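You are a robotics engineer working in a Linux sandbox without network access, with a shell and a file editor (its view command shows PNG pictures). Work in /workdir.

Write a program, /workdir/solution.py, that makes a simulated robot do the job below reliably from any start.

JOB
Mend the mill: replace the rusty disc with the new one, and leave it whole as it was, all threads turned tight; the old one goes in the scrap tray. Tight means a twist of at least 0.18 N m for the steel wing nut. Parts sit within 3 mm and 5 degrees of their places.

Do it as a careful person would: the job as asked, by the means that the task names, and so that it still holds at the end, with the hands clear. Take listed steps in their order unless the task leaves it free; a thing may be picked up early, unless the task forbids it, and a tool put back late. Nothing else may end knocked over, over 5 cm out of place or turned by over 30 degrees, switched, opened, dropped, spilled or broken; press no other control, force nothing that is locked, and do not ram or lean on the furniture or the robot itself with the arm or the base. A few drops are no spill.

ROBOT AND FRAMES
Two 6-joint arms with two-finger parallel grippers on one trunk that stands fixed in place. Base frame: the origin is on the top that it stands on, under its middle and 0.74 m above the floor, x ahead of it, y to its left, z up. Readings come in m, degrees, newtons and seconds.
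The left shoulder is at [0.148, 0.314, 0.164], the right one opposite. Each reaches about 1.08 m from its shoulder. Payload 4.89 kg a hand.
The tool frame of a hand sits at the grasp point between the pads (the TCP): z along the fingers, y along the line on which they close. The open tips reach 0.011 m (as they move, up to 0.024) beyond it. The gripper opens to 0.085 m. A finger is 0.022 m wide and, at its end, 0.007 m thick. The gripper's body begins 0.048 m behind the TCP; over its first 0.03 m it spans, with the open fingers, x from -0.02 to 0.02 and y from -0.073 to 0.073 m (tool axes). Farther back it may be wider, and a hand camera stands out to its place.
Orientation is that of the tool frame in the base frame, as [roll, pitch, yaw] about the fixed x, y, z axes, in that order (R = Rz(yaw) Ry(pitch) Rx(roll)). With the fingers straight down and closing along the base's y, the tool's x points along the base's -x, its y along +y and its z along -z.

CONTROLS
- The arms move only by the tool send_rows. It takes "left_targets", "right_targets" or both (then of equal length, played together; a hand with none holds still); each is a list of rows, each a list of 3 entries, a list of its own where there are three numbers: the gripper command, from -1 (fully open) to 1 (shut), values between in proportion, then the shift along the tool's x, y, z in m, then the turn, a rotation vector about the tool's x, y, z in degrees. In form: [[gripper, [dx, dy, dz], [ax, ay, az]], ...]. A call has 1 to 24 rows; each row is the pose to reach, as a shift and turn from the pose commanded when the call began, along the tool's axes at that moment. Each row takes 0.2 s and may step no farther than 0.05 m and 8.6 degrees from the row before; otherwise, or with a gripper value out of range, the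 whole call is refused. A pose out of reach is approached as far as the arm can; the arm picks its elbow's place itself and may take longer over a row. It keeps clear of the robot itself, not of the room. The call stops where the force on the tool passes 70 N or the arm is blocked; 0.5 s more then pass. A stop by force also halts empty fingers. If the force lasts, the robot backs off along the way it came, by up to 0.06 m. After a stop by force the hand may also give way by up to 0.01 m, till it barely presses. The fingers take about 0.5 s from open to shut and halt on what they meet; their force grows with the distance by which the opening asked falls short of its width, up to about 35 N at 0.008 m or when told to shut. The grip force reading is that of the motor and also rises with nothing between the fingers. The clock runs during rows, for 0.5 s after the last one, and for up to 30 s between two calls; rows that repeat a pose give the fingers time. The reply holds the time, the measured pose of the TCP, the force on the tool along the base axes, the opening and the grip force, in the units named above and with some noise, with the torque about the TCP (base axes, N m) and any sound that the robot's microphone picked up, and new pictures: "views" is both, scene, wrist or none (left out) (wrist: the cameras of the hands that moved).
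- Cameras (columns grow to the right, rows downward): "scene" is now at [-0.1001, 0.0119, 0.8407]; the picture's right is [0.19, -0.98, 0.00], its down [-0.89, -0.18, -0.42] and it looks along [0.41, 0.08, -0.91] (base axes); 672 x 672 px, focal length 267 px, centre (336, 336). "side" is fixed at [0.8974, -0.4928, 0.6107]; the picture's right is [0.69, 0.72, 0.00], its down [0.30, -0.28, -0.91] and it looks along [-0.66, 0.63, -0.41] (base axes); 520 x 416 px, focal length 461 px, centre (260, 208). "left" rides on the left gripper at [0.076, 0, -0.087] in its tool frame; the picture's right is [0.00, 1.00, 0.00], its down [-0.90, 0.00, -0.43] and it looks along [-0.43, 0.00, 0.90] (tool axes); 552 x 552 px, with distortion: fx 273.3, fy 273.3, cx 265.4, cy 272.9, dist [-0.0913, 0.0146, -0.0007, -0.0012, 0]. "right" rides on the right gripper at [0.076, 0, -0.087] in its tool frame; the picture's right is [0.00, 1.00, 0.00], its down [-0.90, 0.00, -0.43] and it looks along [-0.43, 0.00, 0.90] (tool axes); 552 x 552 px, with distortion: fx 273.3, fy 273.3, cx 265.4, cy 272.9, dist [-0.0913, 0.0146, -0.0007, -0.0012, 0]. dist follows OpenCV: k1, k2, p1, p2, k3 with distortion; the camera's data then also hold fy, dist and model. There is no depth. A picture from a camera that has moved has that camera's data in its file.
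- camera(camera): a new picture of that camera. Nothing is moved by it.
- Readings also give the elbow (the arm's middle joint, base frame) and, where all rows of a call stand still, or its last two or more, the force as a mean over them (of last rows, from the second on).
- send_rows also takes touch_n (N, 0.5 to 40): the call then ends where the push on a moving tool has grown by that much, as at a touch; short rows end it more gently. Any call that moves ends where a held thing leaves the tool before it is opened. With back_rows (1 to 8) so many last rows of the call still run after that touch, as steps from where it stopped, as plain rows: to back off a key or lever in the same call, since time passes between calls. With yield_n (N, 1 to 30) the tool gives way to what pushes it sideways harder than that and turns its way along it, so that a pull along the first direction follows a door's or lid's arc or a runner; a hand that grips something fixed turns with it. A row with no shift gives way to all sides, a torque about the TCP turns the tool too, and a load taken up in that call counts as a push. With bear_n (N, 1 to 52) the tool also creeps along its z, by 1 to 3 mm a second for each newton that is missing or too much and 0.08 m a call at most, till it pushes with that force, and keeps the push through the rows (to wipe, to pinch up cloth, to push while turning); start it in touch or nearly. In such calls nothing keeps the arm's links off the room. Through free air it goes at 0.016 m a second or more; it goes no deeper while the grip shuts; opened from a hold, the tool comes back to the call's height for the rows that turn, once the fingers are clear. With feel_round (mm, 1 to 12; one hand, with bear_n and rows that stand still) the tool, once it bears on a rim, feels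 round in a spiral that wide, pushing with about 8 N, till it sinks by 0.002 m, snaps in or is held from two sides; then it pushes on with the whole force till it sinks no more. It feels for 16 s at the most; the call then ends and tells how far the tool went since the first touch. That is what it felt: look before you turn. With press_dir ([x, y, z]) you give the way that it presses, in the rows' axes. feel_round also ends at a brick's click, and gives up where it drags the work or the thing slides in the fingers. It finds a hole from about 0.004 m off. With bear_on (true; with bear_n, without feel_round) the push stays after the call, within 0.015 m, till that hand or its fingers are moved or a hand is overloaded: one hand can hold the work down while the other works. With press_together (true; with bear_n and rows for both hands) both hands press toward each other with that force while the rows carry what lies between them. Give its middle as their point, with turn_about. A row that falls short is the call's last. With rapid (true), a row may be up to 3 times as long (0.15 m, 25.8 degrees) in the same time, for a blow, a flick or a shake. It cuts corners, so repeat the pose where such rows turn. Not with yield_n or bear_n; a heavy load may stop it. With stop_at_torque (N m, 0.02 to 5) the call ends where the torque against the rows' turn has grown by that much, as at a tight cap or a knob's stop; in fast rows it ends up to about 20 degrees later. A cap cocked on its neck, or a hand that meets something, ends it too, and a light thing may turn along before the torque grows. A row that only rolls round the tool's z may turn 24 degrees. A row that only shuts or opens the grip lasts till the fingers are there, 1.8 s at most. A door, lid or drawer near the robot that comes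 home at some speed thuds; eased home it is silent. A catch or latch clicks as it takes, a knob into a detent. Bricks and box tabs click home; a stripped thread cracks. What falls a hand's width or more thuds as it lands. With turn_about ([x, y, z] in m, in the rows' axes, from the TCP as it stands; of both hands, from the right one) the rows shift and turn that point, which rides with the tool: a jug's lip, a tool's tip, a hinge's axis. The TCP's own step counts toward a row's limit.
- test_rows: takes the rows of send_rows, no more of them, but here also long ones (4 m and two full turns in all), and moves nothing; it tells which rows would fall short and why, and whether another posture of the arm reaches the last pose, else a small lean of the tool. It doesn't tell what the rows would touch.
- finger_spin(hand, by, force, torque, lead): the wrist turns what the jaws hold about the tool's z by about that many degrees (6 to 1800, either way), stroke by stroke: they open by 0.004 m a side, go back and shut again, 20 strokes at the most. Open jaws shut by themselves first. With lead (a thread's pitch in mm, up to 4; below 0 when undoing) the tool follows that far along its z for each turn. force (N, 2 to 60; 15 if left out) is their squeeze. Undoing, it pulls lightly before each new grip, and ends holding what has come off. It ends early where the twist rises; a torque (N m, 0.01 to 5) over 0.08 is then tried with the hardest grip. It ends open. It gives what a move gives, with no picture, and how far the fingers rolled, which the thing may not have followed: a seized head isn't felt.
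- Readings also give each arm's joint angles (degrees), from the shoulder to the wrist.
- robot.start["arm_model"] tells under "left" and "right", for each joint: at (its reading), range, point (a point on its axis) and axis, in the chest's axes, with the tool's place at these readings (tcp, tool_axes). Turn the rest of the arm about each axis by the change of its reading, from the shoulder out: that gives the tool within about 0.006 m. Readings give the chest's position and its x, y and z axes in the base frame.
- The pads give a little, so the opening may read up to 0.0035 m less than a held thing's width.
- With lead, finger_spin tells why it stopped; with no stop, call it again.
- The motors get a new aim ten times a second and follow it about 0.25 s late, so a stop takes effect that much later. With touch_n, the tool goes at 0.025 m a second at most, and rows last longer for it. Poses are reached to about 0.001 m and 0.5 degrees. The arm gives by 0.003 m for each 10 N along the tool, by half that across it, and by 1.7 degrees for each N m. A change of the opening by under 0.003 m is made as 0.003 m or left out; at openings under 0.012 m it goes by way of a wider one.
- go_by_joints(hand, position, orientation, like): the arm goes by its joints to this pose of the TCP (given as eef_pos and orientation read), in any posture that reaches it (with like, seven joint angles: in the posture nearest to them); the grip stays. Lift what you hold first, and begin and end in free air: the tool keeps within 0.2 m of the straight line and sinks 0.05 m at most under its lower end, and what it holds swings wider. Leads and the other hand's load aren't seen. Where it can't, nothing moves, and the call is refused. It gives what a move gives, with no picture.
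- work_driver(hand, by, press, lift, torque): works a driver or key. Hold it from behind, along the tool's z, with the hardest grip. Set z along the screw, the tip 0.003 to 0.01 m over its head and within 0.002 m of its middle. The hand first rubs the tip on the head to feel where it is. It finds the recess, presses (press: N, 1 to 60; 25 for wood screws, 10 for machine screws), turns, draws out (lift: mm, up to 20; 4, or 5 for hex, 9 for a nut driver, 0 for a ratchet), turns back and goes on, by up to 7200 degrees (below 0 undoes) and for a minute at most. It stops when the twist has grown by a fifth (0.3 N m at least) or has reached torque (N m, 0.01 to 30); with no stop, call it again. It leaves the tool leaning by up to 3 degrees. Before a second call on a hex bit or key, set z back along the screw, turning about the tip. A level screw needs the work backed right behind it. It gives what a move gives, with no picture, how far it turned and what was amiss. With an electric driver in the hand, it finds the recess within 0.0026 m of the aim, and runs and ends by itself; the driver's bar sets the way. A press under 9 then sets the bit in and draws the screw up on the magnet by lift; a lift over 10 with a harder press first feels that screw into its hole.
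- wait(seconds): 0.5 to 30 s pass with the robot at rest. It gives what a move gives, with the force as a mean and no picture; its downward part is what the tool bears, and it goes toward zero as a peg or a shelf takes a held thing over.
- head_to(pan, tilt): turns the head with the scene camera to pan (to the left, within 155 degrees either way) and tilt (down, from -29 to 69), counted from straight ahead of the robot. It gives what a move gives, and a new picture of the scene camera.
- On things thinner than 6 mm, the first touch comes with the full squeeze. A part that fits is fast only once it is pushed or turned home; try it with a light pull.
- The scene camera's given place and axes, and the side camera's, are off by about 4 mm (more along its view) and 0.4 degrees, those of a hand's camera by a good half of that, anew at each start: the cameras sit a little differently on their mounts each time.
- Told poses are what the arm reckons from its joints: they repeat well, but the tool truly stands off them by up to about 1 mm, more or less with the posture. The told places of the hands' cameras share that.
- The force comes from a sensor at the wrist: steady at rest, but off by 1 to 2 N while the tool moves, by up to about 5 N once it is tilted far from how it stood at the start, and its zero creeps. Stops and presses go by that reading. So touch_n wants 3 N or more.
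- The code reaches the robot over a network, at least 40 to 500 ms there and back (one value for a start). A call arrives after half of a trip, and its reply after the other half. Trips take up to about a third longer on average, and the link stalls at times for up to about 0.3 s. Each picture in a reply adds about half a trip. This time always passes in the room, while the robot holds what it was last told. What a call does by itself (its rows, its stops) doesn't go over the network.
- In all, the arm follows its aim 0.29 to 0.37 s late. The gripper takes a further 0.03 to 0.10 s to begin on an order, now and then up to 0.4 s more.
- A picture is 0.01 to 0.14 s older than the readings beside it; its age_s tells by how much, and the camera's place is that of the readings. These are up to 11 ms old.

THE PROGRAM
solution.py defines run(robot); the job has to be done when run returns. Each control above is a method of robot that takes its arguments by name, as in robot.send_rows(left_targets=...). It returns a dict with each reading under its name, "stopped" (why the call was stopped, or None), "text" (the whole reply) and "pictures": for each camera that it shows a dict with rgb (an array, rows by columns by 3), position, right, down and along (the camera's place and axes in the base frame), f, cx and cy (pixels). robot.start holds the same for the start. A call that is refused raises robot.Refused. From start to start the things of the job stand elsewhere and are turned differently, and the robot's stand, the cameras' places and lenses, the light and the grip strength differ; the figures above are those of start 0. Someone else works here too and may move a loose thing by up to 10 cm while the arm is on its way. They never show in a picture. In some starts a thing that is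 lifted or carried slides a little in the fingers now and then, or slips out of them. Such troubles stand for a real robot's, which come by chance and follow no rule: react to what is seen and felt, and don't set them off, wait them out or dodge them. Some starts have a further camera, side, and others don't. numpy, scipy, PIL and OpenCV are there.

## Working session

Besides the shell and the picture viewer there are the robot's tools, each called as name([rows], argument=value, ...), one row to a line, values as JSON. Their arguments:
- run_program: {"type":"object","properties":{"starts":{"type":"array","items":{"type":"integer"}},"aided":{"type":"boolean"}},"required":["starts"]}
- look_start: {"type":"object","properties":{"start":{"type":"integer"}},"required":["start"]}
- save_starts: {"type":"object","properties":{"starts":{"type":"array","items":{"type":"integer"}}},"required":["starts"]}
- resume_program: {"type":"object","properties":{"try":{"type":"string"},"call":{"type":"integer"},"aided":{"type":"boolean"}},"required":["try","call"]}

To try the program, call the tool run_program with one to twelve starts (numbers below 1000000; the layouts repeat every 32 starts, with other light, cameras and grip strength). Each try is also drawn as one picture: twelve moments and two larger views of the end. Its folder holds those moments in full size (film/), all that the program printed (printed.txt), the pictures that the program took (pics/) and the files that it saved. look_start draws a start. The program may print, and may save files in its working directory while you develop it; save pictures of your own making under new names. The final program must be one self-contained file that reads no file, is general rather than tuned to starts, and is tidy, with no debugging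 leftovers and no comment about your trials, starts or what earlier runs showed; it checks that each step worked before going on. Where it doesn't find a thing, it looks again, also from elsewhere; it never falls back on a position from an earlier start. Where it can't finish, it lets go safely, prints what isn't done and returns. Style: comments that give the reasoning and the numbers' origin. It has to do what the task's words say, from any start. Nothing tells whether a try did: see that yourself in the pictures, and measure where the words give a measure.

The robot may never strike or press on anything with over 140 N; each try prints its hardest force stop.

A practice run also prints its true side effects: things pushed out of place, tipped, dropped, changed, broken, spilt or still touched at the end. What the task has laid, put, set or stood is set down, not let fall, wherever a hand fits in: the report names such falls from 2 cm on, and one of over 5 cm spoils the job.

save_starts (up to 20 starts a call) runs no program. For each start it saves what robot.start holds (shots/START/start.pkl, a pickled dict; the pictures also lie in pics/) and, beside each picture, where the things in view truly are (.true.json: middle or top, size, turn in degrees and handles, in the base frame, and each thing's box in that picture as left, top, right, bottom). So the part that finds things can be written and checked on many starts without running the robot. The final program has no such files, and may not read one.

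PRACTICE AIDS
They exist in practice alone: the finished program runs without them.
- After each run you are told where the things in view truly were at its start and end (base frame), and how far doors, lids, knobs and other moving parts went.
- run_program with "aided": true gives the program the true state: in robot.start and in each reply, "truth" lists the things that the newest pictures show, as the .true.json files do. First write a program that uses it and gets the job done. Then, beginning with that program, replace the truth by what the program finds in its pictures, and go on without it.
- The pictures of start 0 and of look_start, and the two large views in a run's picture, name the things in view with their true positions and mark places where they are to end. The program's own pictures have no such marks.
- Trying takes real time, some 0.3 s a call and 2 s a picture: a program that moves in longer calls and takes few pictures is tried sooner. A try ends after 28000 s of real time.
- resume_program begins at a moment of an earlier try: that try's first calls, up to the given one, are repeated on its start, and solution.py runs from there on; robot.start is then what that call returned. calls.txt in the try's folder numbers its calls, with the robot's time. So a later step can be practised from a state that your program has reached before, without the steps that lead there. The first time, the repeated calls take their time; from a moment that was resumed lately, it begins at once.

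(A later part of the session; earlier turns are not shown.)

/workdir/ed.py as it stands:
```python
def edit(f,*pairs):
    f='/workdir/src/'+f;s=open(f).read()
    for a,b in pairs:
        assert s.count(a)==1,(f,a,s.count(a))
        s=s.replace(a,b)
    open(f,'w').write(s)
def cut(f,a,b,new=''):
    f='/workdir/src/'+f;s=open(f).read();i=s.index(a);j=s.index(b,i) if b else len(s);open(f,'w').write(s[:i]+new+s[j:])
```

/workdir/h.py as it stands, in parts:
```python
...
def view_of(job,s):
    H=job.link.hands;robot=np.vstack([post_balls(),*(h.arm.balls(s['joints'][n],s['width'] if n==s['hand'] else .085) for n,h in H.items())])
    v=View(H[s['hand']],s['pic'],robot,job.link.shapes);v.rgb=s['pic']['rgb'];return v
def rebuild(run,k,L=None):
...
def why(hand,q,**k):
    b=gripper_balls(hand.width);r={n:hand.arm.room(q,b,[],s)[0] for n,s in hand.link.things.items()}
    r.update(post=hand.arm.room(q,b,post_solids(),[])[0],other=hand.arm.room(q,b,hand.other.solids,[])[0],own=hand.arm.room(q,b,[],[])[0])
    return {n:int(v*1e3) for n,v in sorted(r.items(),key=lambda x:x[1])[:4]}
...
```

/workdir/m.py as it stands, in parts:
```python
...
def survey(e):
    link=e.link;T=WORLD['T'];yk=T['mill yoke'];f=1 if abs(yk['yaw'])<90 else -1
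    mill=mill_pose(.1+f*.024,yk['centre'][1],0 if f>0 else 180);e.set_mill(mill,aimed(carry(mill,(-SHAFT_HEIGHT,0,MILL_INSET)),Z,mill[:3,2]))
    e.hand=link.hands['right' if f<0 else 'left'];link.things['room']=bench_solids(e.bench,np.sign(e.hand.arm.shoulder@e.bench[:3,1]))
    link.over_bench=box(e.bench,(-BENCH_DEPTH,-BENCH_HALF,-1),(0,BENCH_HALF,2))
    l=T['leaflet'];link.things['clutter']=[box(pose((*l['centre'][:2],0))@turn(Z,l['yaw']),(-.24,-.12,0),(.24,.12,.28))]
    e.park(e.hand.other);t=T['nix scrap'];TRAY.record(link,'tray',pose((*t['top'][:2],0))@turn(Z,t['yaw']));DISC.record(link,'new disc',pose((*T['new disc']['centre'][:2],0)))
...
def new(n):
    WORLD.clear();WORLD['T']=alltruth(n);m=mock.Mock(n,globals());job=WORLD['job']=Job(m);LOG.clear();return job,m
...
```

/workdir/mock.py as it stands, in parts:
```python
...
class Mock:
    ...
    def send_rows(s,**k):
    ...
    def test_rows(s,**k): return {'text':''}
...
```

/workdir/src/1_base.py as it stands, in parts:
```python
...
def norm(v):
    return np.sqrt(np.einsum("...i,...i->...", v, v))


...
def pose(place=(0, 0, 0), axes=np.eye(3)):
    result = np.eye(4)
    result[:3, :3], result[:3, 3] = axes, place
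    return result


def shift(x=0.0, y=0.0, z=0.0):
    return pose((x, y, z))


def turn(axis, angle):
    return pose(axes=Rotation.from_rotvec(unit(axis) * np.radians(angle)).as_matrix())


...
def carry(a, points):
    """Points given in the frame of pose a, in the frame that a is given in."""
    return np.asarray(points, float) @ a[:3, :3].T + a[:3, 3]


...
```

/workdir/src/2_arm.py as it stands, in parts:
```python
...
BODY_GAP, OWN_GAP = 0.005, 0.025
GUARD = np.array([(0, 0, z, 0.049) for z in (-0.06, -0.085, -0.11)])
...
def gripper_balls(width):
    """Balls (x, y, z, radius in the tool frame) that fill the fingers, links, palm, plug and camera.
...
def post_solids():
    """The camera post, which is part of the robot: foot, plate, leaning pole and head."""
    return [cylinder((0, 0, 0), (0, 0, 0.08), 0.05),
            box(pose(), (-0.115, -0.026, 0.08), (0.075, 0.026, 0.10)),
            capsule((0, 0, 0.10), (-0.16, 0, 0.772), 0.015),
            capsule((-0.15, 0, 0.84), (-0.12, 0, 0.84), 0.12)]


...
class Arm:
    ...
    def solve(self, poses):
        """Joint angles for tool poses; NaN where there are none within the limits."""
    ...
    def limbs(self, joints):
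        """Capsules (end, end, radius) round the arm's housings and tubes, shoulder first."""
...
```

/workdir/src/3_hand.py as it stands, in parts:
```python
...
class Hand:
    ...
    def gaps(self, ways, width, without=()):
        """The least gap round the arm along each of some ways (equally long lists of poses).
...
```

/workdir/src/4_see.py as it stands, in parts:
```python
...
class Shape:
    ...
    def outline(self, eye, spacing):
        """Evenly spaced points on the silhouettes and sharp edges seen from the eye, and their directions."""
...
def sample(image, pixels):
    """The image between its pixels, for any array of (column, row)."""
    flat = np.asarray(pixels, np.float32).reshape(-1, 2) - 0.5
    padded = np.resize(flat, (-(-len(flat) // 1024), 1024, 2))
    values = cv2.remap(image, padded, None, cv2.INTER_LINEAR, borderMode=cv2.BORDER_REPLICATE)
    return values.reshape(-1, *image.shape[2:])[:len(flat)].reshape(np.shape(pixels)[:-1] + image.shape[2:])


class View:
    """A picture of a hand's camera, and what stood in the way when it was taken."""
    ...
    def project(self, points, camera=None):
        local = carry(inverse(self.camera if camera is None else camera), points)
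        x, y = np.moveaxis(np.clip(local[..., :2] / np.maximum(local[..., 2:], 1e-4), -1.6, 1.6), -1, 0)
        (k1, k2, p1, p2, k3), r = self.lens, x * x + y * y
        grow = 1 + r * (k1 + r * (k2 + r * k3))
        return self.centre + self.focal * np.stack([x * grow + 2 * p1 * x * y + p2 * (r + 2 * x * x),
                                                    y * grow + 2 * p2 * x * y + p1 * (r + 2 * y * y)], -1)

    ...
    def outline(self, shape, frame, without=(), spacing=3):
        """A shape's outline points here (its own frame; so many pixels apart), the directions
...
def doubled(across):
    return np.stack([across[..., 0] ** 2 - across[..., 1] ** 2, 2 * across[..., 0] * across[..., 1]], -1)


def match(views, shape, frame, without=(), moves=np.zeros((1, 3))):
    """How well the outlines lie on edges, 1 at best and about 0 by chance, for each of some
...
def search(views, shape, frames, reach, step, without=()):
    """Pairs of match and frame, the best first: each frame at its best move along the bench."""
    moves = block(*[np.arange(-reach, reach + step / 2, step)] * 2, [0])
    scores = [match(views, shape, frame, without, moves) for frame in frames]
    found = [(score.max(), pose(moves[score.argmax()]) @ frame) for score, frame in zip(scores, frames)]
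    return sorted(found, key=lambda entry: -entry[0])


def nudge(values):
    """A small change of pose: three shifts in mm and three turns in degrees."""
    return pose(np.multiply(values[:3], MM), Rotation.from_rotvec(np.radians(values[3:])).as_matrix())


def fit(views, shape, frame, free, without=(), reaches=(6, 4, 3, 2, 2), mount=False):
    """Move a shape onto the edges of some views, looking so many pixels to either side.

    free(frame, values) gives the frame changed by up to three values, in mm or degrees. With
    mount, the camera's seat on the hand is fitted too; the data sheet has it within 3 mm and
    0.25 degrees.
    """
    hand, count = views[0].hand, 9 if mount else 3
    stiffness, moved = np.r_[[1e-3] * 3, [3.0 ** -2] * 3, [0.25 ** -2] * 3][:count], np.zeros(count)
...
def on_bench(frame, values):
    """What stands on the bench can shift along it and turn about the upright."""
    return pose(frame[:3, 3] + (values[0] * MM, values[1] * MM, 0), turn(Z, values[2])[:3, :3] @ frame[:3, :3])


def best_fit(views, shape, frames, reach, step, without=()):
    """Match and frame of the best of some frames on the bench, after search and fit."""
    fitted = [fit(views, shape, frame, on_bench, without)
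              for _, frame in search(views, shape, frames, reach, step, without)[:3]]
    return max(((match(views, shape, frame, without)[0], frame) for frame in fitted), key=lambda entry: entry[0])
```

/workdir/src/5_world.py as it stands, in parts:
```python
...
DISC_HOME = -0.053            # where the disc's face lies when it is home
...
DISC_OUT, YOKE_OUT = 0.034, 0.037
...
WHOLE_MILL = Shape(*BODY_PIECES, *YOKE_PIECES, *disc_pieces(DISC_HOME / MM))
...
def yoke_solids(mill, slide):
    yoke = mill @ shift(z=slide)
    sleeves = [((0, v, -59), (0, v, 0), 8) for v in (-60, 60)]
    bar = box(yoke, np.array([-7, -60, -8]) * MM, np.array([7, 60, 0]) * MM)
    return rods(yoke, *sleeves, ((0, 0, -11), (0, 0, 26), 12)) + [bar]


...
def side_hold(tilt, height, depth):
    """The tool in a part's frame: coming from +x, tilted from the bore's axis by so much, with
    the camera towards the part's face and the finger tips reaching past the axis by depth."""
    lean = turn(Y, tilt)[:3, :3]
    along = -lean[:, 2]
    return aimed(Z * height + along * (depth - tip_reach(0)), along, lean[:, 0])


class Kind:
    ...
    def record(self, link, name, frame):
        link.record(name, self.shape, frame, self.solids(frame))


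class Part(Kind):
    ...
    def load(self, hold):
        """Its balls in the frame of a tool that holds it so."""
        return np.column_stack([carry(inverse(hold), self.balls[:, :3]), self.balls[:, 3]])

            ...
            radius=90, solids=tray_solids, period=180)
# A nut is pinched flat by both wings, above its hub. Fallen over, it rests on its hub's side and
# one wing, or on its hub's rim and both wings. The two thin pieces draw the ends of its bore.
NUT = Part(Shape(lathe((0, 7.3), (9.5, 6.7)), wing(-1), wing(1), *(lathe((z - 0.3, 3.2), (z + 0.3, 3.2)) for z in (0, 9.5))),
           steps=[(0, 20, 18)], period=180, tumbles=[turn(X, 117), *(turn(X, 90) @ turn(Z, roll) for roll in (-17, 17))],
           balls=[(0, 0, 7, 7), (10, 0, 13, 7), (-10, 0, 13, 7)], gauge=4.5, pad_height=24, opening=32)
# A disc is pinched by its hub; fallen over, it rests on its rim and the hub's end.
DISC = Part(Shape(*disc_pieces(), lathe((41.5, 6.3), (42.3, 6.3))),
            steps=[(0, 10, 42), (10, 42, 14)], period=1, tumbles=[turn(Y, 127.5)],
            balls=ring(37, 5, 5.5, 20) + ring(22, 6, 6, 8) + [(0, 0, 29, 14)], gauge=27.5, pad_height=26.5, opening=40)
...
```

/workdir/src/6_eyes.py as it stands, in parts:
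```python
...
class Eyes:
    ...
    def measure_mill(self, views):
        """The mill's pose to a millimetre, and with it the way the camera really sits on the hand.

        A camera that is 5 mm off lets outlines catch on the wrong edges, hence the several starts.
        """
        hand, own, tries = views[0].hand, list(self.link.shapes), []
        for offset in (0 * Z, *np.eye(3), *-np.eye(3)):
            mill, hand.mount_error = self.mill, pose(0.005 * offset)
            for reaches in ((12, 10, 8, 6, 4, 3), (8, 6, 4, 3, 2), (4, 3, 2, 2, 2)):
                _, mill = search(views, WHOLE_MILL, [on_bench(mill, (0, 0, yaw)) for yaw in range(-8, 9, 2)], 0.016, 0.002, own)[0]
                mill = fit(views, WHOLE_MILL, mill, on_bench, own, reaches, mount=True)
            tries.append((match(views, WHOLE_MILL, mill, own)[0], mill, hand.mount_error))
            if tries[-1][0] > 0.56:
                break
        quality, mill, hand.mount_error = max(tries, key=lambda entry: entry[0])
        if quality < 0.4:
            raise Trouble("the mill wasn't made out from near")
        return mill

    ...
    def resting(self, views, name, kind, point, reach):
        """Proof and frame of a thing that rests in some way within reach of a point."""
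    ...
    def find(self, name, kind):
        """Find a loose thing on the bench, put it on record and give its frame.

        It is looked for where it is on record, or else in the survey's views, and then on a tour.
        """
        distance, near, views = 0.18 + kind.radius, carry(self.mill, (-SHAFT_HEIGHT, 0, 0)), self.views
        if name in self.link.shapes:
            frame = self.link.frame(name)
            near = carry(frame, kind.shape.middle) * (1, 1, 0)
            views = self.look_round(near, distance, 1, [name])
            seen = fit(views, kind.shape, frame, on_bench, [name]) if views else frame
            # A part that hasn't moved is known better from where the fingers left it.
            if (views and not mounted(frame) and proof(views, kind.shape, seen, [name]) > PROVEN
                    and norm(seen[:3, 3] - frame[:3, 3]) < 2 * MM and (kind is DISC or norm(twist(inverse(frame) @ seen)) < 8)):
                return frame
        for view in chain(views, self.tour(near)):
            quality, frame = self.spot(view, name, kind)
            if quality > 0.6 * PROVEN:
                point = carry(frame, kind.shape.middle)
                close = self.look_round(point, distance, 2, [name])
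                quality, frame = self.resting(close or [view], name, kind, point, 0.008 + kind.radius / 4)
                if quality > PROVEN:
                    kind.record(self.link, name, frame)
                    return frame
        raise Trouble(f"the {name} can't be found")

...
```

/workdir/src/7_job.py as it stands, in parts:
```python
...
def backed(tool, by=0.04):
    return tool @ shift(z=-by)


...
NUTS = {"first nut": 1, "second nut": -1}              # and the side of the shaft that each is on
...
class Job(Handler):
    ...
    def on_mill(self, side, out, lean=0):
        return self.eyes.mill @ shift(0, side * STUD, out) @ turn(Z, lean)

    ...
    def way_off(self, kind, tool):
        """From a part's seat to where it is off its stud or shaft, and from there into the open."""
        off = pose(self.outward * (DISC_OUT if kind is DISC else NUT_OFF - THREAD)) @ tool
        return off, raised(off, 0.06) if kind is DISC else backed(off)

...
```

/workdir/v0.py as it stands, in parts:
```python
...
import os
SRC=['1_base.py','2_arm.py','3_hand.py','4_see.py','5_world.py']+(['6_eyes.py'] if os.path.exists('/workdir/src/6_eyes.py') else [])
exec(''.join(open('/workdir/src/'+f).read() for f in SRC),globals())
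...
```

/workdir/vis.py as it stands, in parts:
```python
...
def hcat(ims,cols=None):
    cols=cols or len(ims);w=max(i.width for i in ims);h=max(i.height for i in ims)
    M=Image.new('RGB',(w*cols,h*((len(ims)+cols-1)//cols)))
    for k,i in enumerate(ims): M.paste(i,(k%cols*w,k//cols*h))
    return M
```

```bash
cd /workdir && cat > w1.py <<'E'
from h import *
job,L=rebuild('038_start13',88);h=job.hand
for q in ([74.8,45.3,71.1,121.1,132.3,47.2],[74.04,57.2,47.8,89.35,115.92,-57.34],[74.9,52.55,58.97,103.07,118.89,-72.92]):
    q=np.array(q);print(why(h,q));limbs,_=h.arm.limbs(q)
    for i,(a,b,r) in enumerate(limbs[1:5]):
        P=np.linspace(a[0],b[0],60);print('  ',i+1,a[0],b[0],'pole %.0f'%((post_solids()[2](P).min()-r)*1e3),'mill %.0f'%((min(s(P).min() for s in job.link.things['mill'])-r)*1e3))
E
python3 w1.py; python3 -c "
from PIL import Image
import vis
vis.hcat([Image.open('runs/039_start13/p2.png'),Image.open('runs/039_start13/p1.png')],2).save('/tmp/s.png')"
```

```text
{'mill': 26, 'clutter': 30, 'post': 31, 'other': 40}
   1 [-0.07 -0.38  0.16] [ 0.01 -0.09  0.46] pole 62 mill 268
   2 [ 0.13 -0.13  0.46] [-0.01 -0.09  0.46] pole 37 mill 227
   3 [ 0.13 -0.13  0.46] [0.22 0.21 0.29] pole 172 mill 26
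   4 [0.25 0.21 0.29] [0.1  0.25 0.29] pole 227 mill 31
{'post': 1, 'other': 13, 'clutter': 20, 'room': 30}
   1 [-0.07 -0.38  0.16] [ 0.03 -0.04  0.39] pole 34 mill 186
   2 [ 0.15 -0.07  0.39] [ 0.01 -0.03  0.39] pole 6 mill 138
   3 [ 0.15 -0.07  0.39] [0.26 0.29 0.29] pole 169 mill 43
   4 [0.28 0.28 0.29] [0.13 0.32 0.29] pole 312 mill 105
{'other': 2, 'post': 7, 'room': 28, 'mill': 32}
   1 [-0.07 -0.38  0.16] [ 0.01 -0.06  0.42] pole 39 mill 220
   2 [ 0.14 -0.09  0.42] [-0.   -0.05  0.42] pole 13 mill 173
   3 [ 0.14 -0.09  0.42] [0.24 0.26 0.28] pole 167 mill 32
   4 [0.26 0.25 0.28] [0.11 0.29 0.28] pole 273 mill 69
```

View /tmp/s.png

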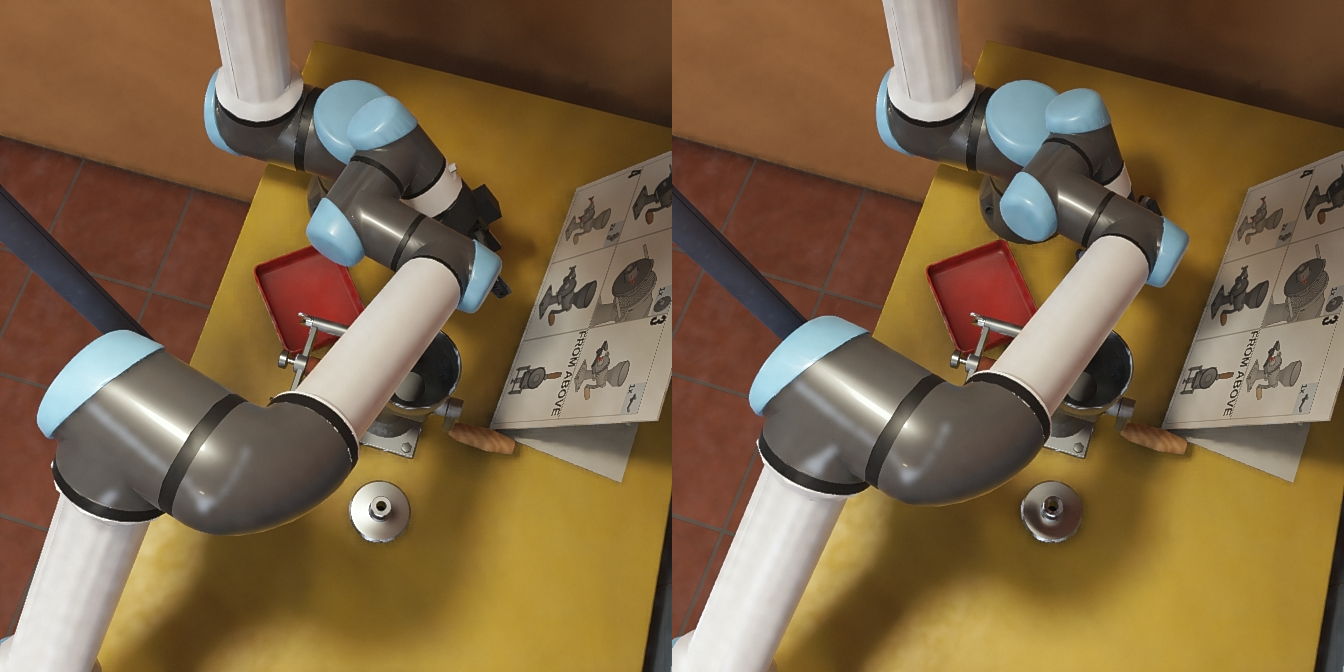

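```bash
cd /workdir; grep -n "handle the new\|out of reach, app" runs/038_start{1,10,6}/log.txt | cut -c1-200; cat > w1.py <<'E'
from h import *
for run,k in (('038_start1',60),('038_start10',33)):
    L=sh2.load(run);print(run,L[k]['mill'][:3,3]*1e3,np.degrees(np.arctan2(L[k]['mill'][1,2],-L[k]['mill'][0,2])))
    for t,l,d in ((74,-20,.013),(72,-20,.013),(72,-16,.013),(74,-16,.013)):
        tool=L[k]['mill']@shift(z=DISC_HOME+DISC_OUT)@turn(Z,l)@side_hold(t,DISC.pad_height,d);print(t,l,tool[:3,3]*1e3)
E
python3 w1.py; sed -n 66,82p runs/038_start10/log.txt | cut -c1-220
```

```text
runs/038_start1/log.txt:9:   best handle the new disc (74,-20,0.013) gap 3
runs/038_start1/log.txt:109:    #441 804.5 ["right hand out of reach, approached as far as the arm can: row 12 (row 12: the arm would meet the robot's body  [ 65.2  -2.9 138.1] [0.1, 0.8, -2.8] 0.0277
runs/038_start10/log.txt:11:   best handle the new disc (74,-20,0.013) gap 3
runs/038_start10/log.txt:73:    #290 564.6 ["right hand out of reach, approached as far as the arm can: row 12 (row 12: the arm would meet the robot's body  [ 65.7  -3.9 139.7] [1.4, -1.0, -3.2] 0.027
runs/038_start6/log.txt:9:   best handle the new disc (74,-20,0.013) gap 3
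038_start1 [ 76.18   0.05 125.  ] 0.16378234559445648
74 -20 [ 65.58  -3.61 135.12]
72 -20 [ 65.21  -3.56 135.01]
72 -16 [ 65.21  -2.86 135.24]
74 -16 [ 65.58  -2.89 135.35]
038_start10 [ 76.8    0.03 125.  ] 0.2775446135628341
74 -20 [ 66.2   -3.6  135.12]
72 -20 [ 65.82  -3.56 135.01]
72 -16 [ 65.83  -2.86 135.24]
74 -16 [ 66.2   -2.89 135.35]
   find tray <[  6.1 230.5   0. ] up1.00 y80> err [ 1.1  0.5 11. ] views 1 proof 0.52 #259 510.1
   spot ['rusty disc'] -> (0.519,<[  9.3 226.4   4. ] up1.00 y0>) #263 513.2 cpu1
   find rusty disc <[  9.5 227.    4. ] up1.00 y-2> err [0.5 0.  0.1] views 3 proof 0.38 #272 523.8
DONE scrap_disc #272 523.8 cpu 51 N[-3,-140,21]/0 y[57,0,124]/93 n[-4,-300,10]/0 n[-19,-239,10]/0 R[9,227,25]/0
   find new disc <[  -2.9 -139.6    0. ] up1.00 y-150> err [0.1 0.4 0.2] views 1 proof 0.54 #277 533.1
   pick new disc <[  -2.9 -139.6    0. ] up1.00 y165> tilt 74 to axis 74 (0.04,0.0275)
   clasp ['new disc'] -> None #284 546.0 cpu0 w 27.6 N[-3,-140,21]/0 y[57,0,124]/93 n[-4,-300,10]/0 n[-19,-239,10]/0 R[9,227,25]/0
    #290 564.6 ["right hand out of reach, approached as far as the arm can: row 12 (row 12: the arm would meet the robot's body  [ 65.7  -3.9 139.7] [1.4, -1.0, -3.2] 0.0276
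FAIL Trouble('a pose was out of reach') #290 564.6 send < send < line < put_on < fit_disc < logged N[73,0,129]/90 y[57,0,124]/93 n[-4,-300,10]/0 n[-19,-239,10]/0 R[9,227,25]/0
   best set down the new disc (<[ -17.9 -139.5    0. ] up1.00 y165>,0,-0.0153) gap 15
   landing ['new disc'] -> (<[ -17.9 -139.5    0. ] up1.00 y165>,<[ -28.3 -136.7   29.6] up-0.28 y165>,0.04) #291 564.6 cpu1
    #297 584.2 stopped in row 11: touch  [ -28.3 -136.4   29.9] [2.5, 0.1, -5.1] 0.0276
   let_go [] -> None #299 586.9 cpu0 w 40.0 N[-18,-140,21]/0 y[57,0,124]/93 n[-4,-300,10]/0 n[-19,-239,10]/0 R[9,227,25]/0
   find new disc <[ -17.9 -139.5    0. ] up1.00 y165> err [0.1 0.5 0.2] views 1 proof 0.49 #305 596.0
   pick new disc <[ -17.9 -139.5    0. ] up1.00 y165> tilt 74 to axis 74 (0.04,0.0275)
   clasp ['new disc'] -> None #312 609.1 cpu0 w 27.6 N[-18,-139,21]/0 y[57,0,124]/93 n[-4,-300,10]/0 n[-19,-239,10]/0 R[9,227,25]/0
    DROPPED at [ -28.8 -136.2   29.4]
```

```bash
cd /workdir && python3 - <<'E'
import glob,re,numpy as np
good=[]
for f in sorted(glob.glob('runs/03[48]_*/log.txt')):
    for l in open(f):
        m=re.match(r"\s+find (.*?) <\[(.*?)\] up(\S+) y(\S+)> err (\[.*?\]|None) views (\d+) proof (\S+) #(\d+)",l)
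        if m and 'tray' not in m[1]:
            e=np.array(m[5].strip('[]').split(),float) if m[5]!='None' else np.array([99,99,99])
            if np.abs(e).max()>3: print(f[5:-8],m[1],m[2],m[3],'err',e,'views',m[6],'proof',m[7],'#',m[8])
            else: good.append(('nut' in m[1],float(m[7]),int(m[6]),np.hypot(*e[:2])))
g=np.array(good)
for k in (0,1): print(k,(g[:,0]==k).sum(),np.percentile(g[g[:,0]==k,1],[0,5,25,50,75]).round(2),np.percentile(g[g[:,0]==k,3],[50,90,100]).round(1),np.bincount(g[g[:,0]==k,2].astype(int)))
E
sed -n 283,291p runs/038_start10/calls.txt
```

```text
034_start3 first nut  79.6 277.2  11.3 0.00 err [ 76.8 511.    5.3] views 29 proof 0.08 # 549
034_start3 first nut  77.2 278.7  11.3 0.00 err [ 75.5 511.8   5.3] views 3 proof -0.00 # 569
038_start1 first nut  -19.7 -299.7    0.  1.00 err [ 3.3 -3.7 -0.1] views 1 proof -0.08 # 156
038_start10 new disc 508.  411.6  36.1 -0.61 err [ 303.9  285.4 -225.8] views 14 proof 0.37 # 378
038_start10 new disc 243.4 424.6  36.1 -0.61 err [  76.4  272.7 -148.8] views 1 proof 0.26 # 382
038_start10 new disc 482.5 361.4  36.1 -0.61 err [ 309.1  178.4 -211.8] views 23 proof 0.27 # 493
038_start10 new disc 99.1  2.5 36.1 -0.61 err [ -14.4 -131.9 -233.8] views 23 proof 0.26 # 612
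038_start10 new disc 245.3 424.6  36.1 -0.61 err [  80.1  276.4 -156.8] views 39 proof 0.22 # 803
038_start13 first nut  53.5 331.4  11.3 0.00 err [ 71.4 621.8   1.3] views 13 proof 0.16 # 1208
038_start2 rusty disc  43.5 -83.6   0.  1.00 err [ 6.5  0.4 -5.8] views 3 proof 0.16 # 861
038_start3 second nut  82.3 278.2  14.8 -0.45 err [9.64e+01 5.12e+02 3.00e-01] views 19 proof 0.27 # 525
038_start3 second nut  81.5 278.9  14.8 -0.45 err [9.580e+01 5.125e+02 3.000e-01] views 33 proof 0.28 # 704
038_start3 second nut  75.4 279.2  14.8 -0.45 err [9.070e+01 5.123e+02 3.000e-01] views 30 proof 0.24 # 872
038_start3 second nut -37.3 247.2  11.3 0.00 err [-10.7 481.9   1.3] views 6 proof 0.15 # 917
038_start8 second nut 594.5 159.7  10.8 -0.45 err [ 522.6  206.2 -118.7] views 20 proof 0.25 # 476
038_start8 second nut 133.1 -95.4  10.8 -0.45 err [  63.   -63.2 -118.7] views 15 proof 0.21 # 651
038_start8 second nut 596.8 157.5  10.8 -0.45 err [ 524.6  203.7 -118.7] views 17 proof 0.21 # 736
038_start8 second nut 557.6 109.   10.8 -0.45 err [ 497.6  142.6 -118.7] views 15 proof 0.31 # 925
0 146 [0.3  0.45 0.54 0.59 0.64] [0.8 1.7 2. ] [ 0 76 14 40 11  2  0  0  0  1  0  0  0  1  0  0  0  0  0  0  0  0  0  0
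  0  0  0  0  0  0  0  0  0  0  0  0  0  1]
1 114 [-0.04  0.11  0.21  0.3   0.38] [0.7 1.3 2.1] [ 0 69  0 38  2  0  1  0  0  1  1  0  1  0  0  0  0  0  0  0  1]
283 544.9 s send_rows
284 546.0 s send_rows
285 547.4 s send_rows
286 548.7 s send_rows
287 552.3 s test_rows
288 557.9 s send_rows
289 561.4 s send_rows
290 564.6 s send_rows
291 565.3 s test_rows
```

```bash
cd /workdir && cat ed.py && python3 - <<'E'
from ed import *
edit('src/5_world.py',
("""# A nut is pinched flat by both wings, above its hub. Fallen over, it rests on its hub's side and
# one wing, or on its hub's rim and both wings. The two thin pieces draw the ends of its bore.""",
"""# A nut is pinched flat by both wings, above its hub. Fallen over, it rests on its hub's rim and
# both wings, or on its hub's side and one wing; rarely it stays upside down or on a wing's end.
# The two thin pieces draw the ends of its bore."""),
("""steps=[(0, 20, 18)], period=180, tumbles=[turn(X, 117), *(turn(X, 90) @ turn(Z, roll) for roll in (-17, 17))],""",
"""steps=[(0, 20, 18)], period=180,
           tumbles=[turn(X, 117), *(turn(X, 90) @ turn(Z, roll) for roll in (-17, 17)), turn(X, 180), turn(Y, 121)],"""))
E
cat > fd.py <<'E'
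# dataset of finder candidates: pairs of close views (and single tour views) with the best fit and the truth
from h import *
import pickle
out=[]
for run in sys.argv[2:]:
    L=sh2.load(run);job=None;k=11
    while k<len(L)-1:
        s=L[k];t=L[k+1]
        if not(s['tag'].startswith('find') and t['tag']==s['tag'] and 'tray' not in s['tag']): k+=1;continue
        if k+2<len(L) and L[k+2]['tag']==s['tag']: k+=1;continue
        name=s['tag'][5:];kind=NUT if 'nut' in name else DISC
        job,_=rebuild(run,k,L);views=[view_of(job,x) for x in (s,t)]
        # the point both looked at
        d=.18+kind.radius;point=np.mean([carry(v.told@turn(X,10),(0,0,d)) for v in views],0)
        q,f=job.eyes.resting(views,name,kind,point,.008+kind.radius/4);c=carry(f,kind.shape.middle)
        T=[x for x in s['truth']+t['truth'] if ('nut' in x['name'] if kind is NUT else name in x['name'])]
        tr=min(T,key=lambda x:norm(c-x['centre']),default=None)
        out.append(dict(run=run,k=k,name=name,q=q,f=f,point=point,err=norm(c-tr['centre']) if tr else 9,perr=norm(point-tr['centre']) if tr else 9,tilt=tr and tr.get('tilt')));k+=2
    pickle.dump(out,open(sys.argv[1],'wb'))
E
(python3 fd.py /tmp/fd1.pk 038_start{0,3,8,13,1,19} 034_start{3,11} > /tmp/fd1.out 2>&1 &) ; (python3 fd.py /tmp/fd2.pk 038_start{2,10,29,4,6,17} 034_start{8,13,1} > /tmp/fd2.out 2>&1 &)
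cat > solution.py <<'E'
import numpy as np
from scipy.spatial.transform import Rotation
def run(robot):
    s=robot.start;R=Rotation.from_euler('xyz',s['right_orientation'],degrees=True).as_matrix();p=np.array(s['right_eef_pos']);print(p,s['right_width'])
    def ok(d,g=1,n=12):
        t=robot.test_rows(right_targets=[[g,(R.T@(np.array(d)*1e-3*k/n)).tolist(),[0,0,0]] for k in range(1,n+1)])['text'];return 'fall short' not in t,t
    print(ok((0,0,-60))[1][:400])
    for dx,dy in((0,0),(-2,0),(2,0),(4,0),(0,-3),(0,3),(10,0),(-6,0)):
        lo,hi=40,80
        for _ in range(6):
            m=(lo+hi)/2
            if ok((dx,dy,-m))[0]: lo=m
            else: hi=m
        print(dx,dy,round(lo,1),end='; ')
E
```

```text
def edit(f,*pairs):
    f='/workdir/src/'+f;s=open(f).read()
    for a,b in pairs:
        assert s.count(a)==1,(f,a,s.count(a))
        s=s.replace(a,b)
    open(f,'w').write(s)
def cut(f,a,b,new=''):
    f='/workdir/src/'+f;s=open(f).read();i=s.index(a);j=s.index(b,i) if b else len(s);open(f,'w').write(s[:i]+new+s[j:])Traceback (most recent call last):
  File "<stdin>", line 2, in <module>
  File "/workdir/ed.py", line 2, in edit
    f='/workdir/src/'+f;s=open(f).read()
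                          ~~~~^^^
FileNotFoundError: [Errno 2] No such file or directory: '/workdir/src/src/5_world.py'
```

resume_program(try="038_start10", call=289)

```text
start 10: the program ran to its end; ended at 569 s after 49 calls; force stops 0; side effects: nix plate is still touched; picture: runs/040_start10/film.png
truly, at the start (base frame, m): new disc middle [0.164, -0.099, 0.021], turned -40.0 degrees; mill yoke middle [0.093, 0.0, 0.124], turned 180.0 degrees; steel wing nut middle [0.066, -0.06, 0.125], turned 177.0 degrees; steel wing nut middle [0.066, 0.06, 0.125], turned 177.0 degrees; rusty disc middle [0.108, 0.0, 0.124], turned 0.0 degrees; nix scrap top [0.005, 0.23, 0.004], turned -99.0 degrees; leaflet middle [0.367, 0.296, 0.133], turned -70.0 degrees
truly, at the end (base frame, m): new disc middle [0.073, 0.0, 0.185], turned -92.0 degrees; mill yoke middle [0.057, 0.0, 0.124], turned 180.0 degrees; steel wing nut middle [-0.004, -0.3, 0.01], turned 15.0 degrees; steel wing nut middle [-0.019, -0.239, 0.01], turned -30.0 degrees; rusty disc middle [0.009, 0.227, 0.025], turned 178.0 degrees; nix scrap top [0.005, 0.23, 0.004], turned -99.0 degrees; hand mill crank middle [0.315, -0.001, 0.053], turned to 0.0 degrees (shut 0.0, open 360.0); scrap tray middle [0.005, 0.23, 0.015], turned -99.0 degrees; leaflet middle [0.367, 0.296, 0.133], turned -70.0 degrees
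truly, parts that move: hand mill crank turns from 0 (shut) to 360 (open) degrees: 0 at the start, 0 to 0 on the way, 0 at the end
[ 0.0654 -0.0036  0.195 ] 0.0276
right hand would fall short: row 12 (row 12: the arm would meet the robot's body; short by 0.004 m and 0.0 degrees; no clear posture reaches the last pose from here; it does with the tool turned by [14.0, -1.0, 4.0] degrees about the base axes)
0 0 57.5; -2 0 50.0; 2 0 66.2; 4 0 74.4; 0 -3 67.5; 0 3 51.9; 10 0 79.4; -6 0 40;
```

```bash
cd /workdir && pkill -f fd.py; python3 - <<'E'
from ed import *
edit('5_world.py',
("""# A nut is pinched flat by both wings, above its hub. Fallen over, it rests on its hub's side and
# one wing, or on its hub's rim and both wings. The two thin pieces draw the ends of its bore.""",
"""# A nut is pinched flat by both wings, above its hub. Fallen over, it rests on its hub's rim and
# both wings, or on its hub's side and one wing; rarely it stays upside down or on a wing's end.
# The two thin pieces draw the ends of its bore."""),
("""steps=[(0, 20, 18)], period=180, tumbles=[turn(X, 117), *(turn(X, 90) @ turn(Z, roll) for roll in (-17, 17))],""",
"""steps=[(0, 20, 18)], period=180,
           tumbles=[turn(X, 117), *(turn(X, 90) @ turn(Z, roll) for roll in (-17, 17)), turn(X, 180), turn(Y, 121)],"""))
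E
(python3 fd.py /tmp/fd1.pk 038_start{0,3,8,13,1,19} 034_start{3,11} > /tmp/fd1.out 2>&1 &) ; (python3 fd.py /tmp/fd2.pk 038_start{2,10,29,4,6,17} 034_start{8,13,1} > /tmp/fd2.out 2>&1 &)
cat > solution.py <<'E'
import numpy as np
from scipy.spatial.transform import Rotation
def run(robot):
    s=robot.start;R=Rotation.from_euler('xyz',s['right_orientation'],degrees=True).as_matrix()
    def ok(d,g=1,n=12):
        t=robot.test_rows(right_targets=[[g,(R.T@(np.array(d)*1e-3*k/n)).tolist(),[0,0,0]] for k in range(1,n+1)])['text'];return 'fall short' not in t,t
    def lim(g,n=12):
        lo,hi=30,94
        for _ in range(6):
            m=(lo+hi)/2
            if ok((0,0,-m),g,n)[0]: lo=m
            else: hi=m
        return lo
    print('held',lim(1),'one row',lim(1,1),'asked open',lim(-1))
    for g in (0,-1,.35,1):
        d=robot.send_rows(right_targets=[[g,[0,0,0],[0,0,0]]]*2);print(d['right_width'],lim(g),end='; ')
E
```

```text
(no output)
```

resume_program(try="038_start10", call=289)

```text
start 10: the program ran to its end; ended at 574 s after 46 calls; force stops 0; side effects: none; picture: runs/041_start10/film.png
truly, at the start (base frame, m): new disc middle [0.164, -0.099, 0.021], turned -40.0 degrees; mill yoke middle [0.093, 0.0, 0.124], turned 180.0 degrees; steel wing nut middle [0.066, -0.06, 0.125], turned 177.0 degrees; steel wing nut middle [0.066, 0.06, 0.125], turned 177.0 degrees; rusty disc middle [0.108, 0.0, 0.124], turned 0.0 degrees; nix scrap top [0.005, 0.23, 0.004], turned -99.0 degrees; leaflet middle [0.367, 0.296, 0.133], turned -70.0 degrees
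truly, at the end (base frame, m): new disc middle [0.097, 0.001, 0.021], turned -67.0 degrees; mill yoke middle [0.057, 0.0, 0.124], turned 180.0 degrees; steel wing nut middle [-0.004, -0.3, 0.01], turned 15.0 degrees; rusty disc middle [0.009, 0.227, 0.025], turned 178.0 degrees; nix scrap top [0.005, 0.23, 0.004], turned -99.0 degrees; hand mill crank middle [0.315, -0.001, 0.053], turned to 0.0 degrees (shut 0.0, open 360.0); scrap tray middle [0.005, 0.23, 0.015], turned -99.0 degrees; leaflet middle [0.367, 0.296, 0.133], turned -70.0 degrees
truly, parts that move: hand mill crank turns from 0 (shut) to 360 (open) degrees: 0 at the start, 0 to 0 on the way, 0 at the end
held 58.0 one row 58.0 asked open 58.0
0.0421 58.0; 0.0851 58.0; 0.0276 58.0; 0.0 58.0;
```

```bash
cd /workdir && cat > w1.py <<'E'
import sys;sys.argv=['m','0']
from m import *
for n in (1,19,17):
    job,m=new(n);job.eyes.survey();h=job.hand;link=job.link
    for name, side in NUTS.items(): NUT.record(link, name, job.on_mill(side, 0))
    link.things["open yoke"] = yoke_solids(job.eyes.mill, YOKE_OUT)
    def way(tilt,lean,depth):
        tool=job.on_mill(0,DISC_HOME,lean)@side_hold(tilt,DISC.pad_height,depth);off,clear=job.way_off(DISC,tool);return [backed(tool),tool,off,(off+clear)/2,clear]
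    O=list(product(range(66,83,2),range(-32,33,4),(.013,.009)));W=[way(*o) for o in O];wo=["rusty disc","yoke",*NUTS]
    g=h.gaps(W,[DISC.opening]*2+[DISC.gauge]*3,wo);print(n,job.eyes.mill[1,3])
    for i in np.argsort(-g)[:10]:
        q=h.arm.solve(W[i][2]);gd=(post_solids()[2](carry(W[i][2],GUARD[:,:3]))-GUARD[:,3]).min()-BODY_GAP
        print('  ',O[i],'gap %.1f guard %.1f'%(g[i]*1e3,gd*1e3),end='')
        if i%1==0: print(' plate %.1f'%(1e3*(post_solids()[1](carry(W[i][2],gripper_balls(.0275)[:,:3]))-gripper_balls(.0275)[:,3]).min()))
E
python3 w1.py
```

```text
1 0.0
   (76, -20, 0.009) gap 4.5 guard 5.9 plate 8.6
   (78, -24, 0.009) gap 3.6 guard 9.7 plate 7.8
   (78, 24, 0.009) gap 3.6 guard 9.7 plate 7.8
   (74, -20, 0.009) gap 3.4 guard 3.4 plate 8.4
   (76, -24, 0.009) gap 3.1 guard 7.2 plate 7.7
   (74, -20, 0.013) gap 3.1 guard 3.1 plate 4.8
   (74, -24, 0.009) gap 2.7 guard 4.7 plate 7.5
   (74, -16, 0.009) gap 2.2 guard 2.2 plate 9.4
   (72, -24, 0.009) gap 2.1 guard 2.2 plate 7.3
   (74, -16, 0.013) gap 2.0 guard 2.1 plate 5.7
19 0.05
   (78, 24, 0.009) gap 3.6 guard 39.1 plate 22.5
   (76, 24, 0.009) gap 3.1 guard 37.2 plate 22.3
   (74, 24, 0.009) gap 2.7 guard 35.3 plate 22.1
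   (78, -24, 0.009) gap 1.6 guard 4.0 plate 11.9
   (76, -16, 0.009) gap 1.2 guard 2.9 plate 12.3
   (78, -24, 0.013) gap 0.9 guard 4.0 plate 10.1
   (78, 24, 0.013) gap 0.9 guard 37.9 plate 18.7
   (76, 20, 0.009) gap 0.7 guard 34.0 plate 21.0
   (76, -12, 0.009) gap 0.7 guard 5.7 plate 12.9
   (76, 24, 0.013) gap 0.5 guard 36.1 plate 18.5
17 -0.05
   (72, 0, 0.009) gap 6.9 guard 10.9 plate 14.9
   (70, -4, 0.013) gap 6.5 guard 13.3 plate 12.2
   (70, -8, 0.013) gap 6.4 guard 18.3 plate 13.2
   (72, -4, 0.009) gap 6.3 guard 16.3 plate 16.0
   (68, -4, 0.013) gap 6.1 guard 10.3 plate 12.1
   (72, -12, 0.013) gap 6.1 guard 23.3 plate 14.4
   (74, -16, 0.009) gap 6.0 guard 28.8 plate 19.6
   (74, -20, 0.009) gap 6.0 guard 32.0 plate 20.8
   (72, -8, 0.009) gap 5.9 guard 20.3 plate 17.1
   (66, -4, 0.013) gap 5.8 guard 7.4 plate 12.0
```

```bash
cd /workdir && sleep 120; cat /tmp/fd1.out /tmp/fd2.out; pgrep -f fd.py; python3 - <<'E'
import pickle,numpy as np
D=pickle.load(open('/tmp/fd1.pk','rb'))+pickle.load(open('/tmp/fd2.pk','rb'))
for nut in (True,False):
    S=[d for d in D if ('nut' in d['name'])==nut];T=[d for d in S if d['perr']<.025];F=[d for d in S if d['perr']>=.025]
    print('true',len(T),' '.join('%.2f/%.0f/%s'%(d['q'],d['err']*1e3,d['tilt']) for d in sorted(T,key=lambda d:d['q'])[:28]))
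    print('false',len(F),' '.join('%.2f'%d['q'] for d in sorted(F,key=lambda d:-d['q'])[:30]))
E
```

```text
9989
9991
true 37 -0.16/11/90 -0.04/12/90 -0.04/15/90 0.01/7/90 0.07/9/180 0.14/1/121 0.17/1/180 0.17/1/121 0.17/1/0 0.22/1/121 0.22/1/121 0.23/2/180 0.23/1/121 0.24/2/180 0.26/1/0 0.27/1/121 0.27/1/0 0.28/1/121 0.28/2/180 0.28/2/180 0.29/2/180 0.29/2/180 0.30/2/180 0.34/2/180 0.36/1/180 0.36/2/180 0.36/2/180 0.36/0/0
false 94 0.24 0.17 0.17 0.16 0.14 0.12 0.10 0.10 0.10 0.09 0.09 0.09 0.08 0.07 0.06 0.06 0.05 0.05 0.05 0.04 0.03 0.03 0.03 0.02 0.02 0.02 0.02 0.02 0.02 0.01
true 16 -0.03/20/0 0.10/8/8 0.11/8/8 0.13/8/8 0.13/7/8 0.14/6/8 0.16/7/8 0.17/1/0 0.17/7/8 0.20/9/8 0.21/6/8 0.44/2/0 0.45/1/0 0.61/1/0 0.62/1/0 0.63/1/0
false 29 0.07 0.04 0.02 0.02 0.01 0.01 0.01 0.00 0.00 0.00 -0.00 -0.00 -0.00 -0.01 -0.01 -0.02 -0.02 -0.02 -0.02 -0.02 -0.03 -0.04 -0.04 -0.04 -0.07 -0.07 -0.10 -0.15 -0.15
```

```bash
cd /workdir && python3 - <<'E'
from ed import *
cut('4_see.py','def fit(views','def best_fit','''def nudged(frame, values):
    """A frame shifted along the base's axes and turned about them where it is."""
    return pose(frame[:3, 3]) @ nudge(values) @ pose(axes=frame[:3, :3])


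# Which values of a nudge a fit may change: 0 to 5 move the shape, 6 to 11 the camera on the hand.
ON_BENCH, LEANING = [0, 1, 5], [0, 1, 2, 3, 4, 5]
WITH_MOUNT = ON_BENCH + [6, 7, 8, 9, 10, 11]


def fit(views, shape, frame, without=(), free=ON_BENCH, reaches=(6, 4, 3, 2, 2)):
    """Move a shape onto the edges of some views, looking so many pixels to either side.

    The camera's seat is held near its told place, which the data sheet has within 3 mm and 0.25 degrees.
    """
    hand, spread = views[0].hand, np.eye(12)[free]
    stiffness, moved = spread @ np.repeat([1e-3, 1e-3, 3.0 ** -2, 0.25 ** -2], 3), np.zeros(len(free))
    for reach in reaches:
        steps, slopes, misses, weights = np.arange(-reach - 0.5, reach + 0.6, 0.25), [], [], []
        for view in views:
            points, across, _ = view.outline(shape, frame, without)
            if not len(points):
                continue

            def place(values):
                return view.project(carry(nudged(frame, values[:6]), points), view.camera @ nudge(values[6:]))
            pixels = place(np.zeros(12))
            seen = sample(view.slopes, pixels[:, None] + steps[:, None] * across[:, None])
            square = np.maximum((seen[..., 1:] * doubled(across)[:, None]).sum(2), 0)
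            peaks = (square[:, 1:-1] > square[:, :-2]) & (square[:, 1:-1] >= square[:, 2:])
            worth = peaks * (square / (square + (2 * View.FAINT) ** 2) * np.exp(-0.7 * (steps / reach) ** 2))[:, 1:-1]
            # The peak's middle is the mean of the pixel round it, weighted by the strength.
            near = square * (np.abs(steps - steps[1 + worth.argmax(1), None]) < 1.1) + 1e-12
            misses.append(near @ steps / near.sum(1))
            weights.append(worth.max(1))
            slopes.append(np.column_stack([((place(0.1 * one) - pixels) * across).sum(1) / 0.1 for one in spread]))
        if not misses:
            break
        slopes, misses, weights, change = np.vstack(slopes), np.hstack(misses), np.hstack(weights), 0 * moved
        for _ in range(5):
            # Neighbouring points err together, by about a pixel: ten of them count as one.
            trust = 0.1 * weights / (1 + ((misses - slopes @ change) / (0.35 * reach)) ** 2)
            normal = slopes.T * trust @ slopes + np.diag(stiffness)
            change = np.linalg.solve(normal, slopes.T * trust @ misses - stiffness * moved)
        values, moved = change @ spread, moved + change
        frame, hand.mount_error = nudged(frame, values[:6]), hand.mount_error @ nudge(values[6:])
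    return frame


''')
edit('4_see.py',("""    fitted = [fit(views, shape, frame, on_bench, without)
              for _, frame in search(views, shape, frames, reach, step, without)[:3]]""",
"""    fitted = [fit(views, shape, frame, without) for _, frame in search(views, shape, frames, reach, step, without)[:3]]"""))
edit('6_eyes.py',("[on_bench(mill, (0, 0, yaw)) for yaw","[mill @ turn(X, yaw) for yaw"),
("fit(views, WHOLE_MILL, mill, on_bench, own, reaches, mount=True)","fit(views, WHOLE_MILL, mill, own, WITH_MOUNT, reaches)"),
("fit(views, kind.shape, frame, on_bench, [name])","fit(views, kind.shape, frame, [name])"))
E
grep -n on_bench src/*.py; sleep 200; pgrep -f fd.py; cat /tmp/fd?.out
```

```text
(no output)
```

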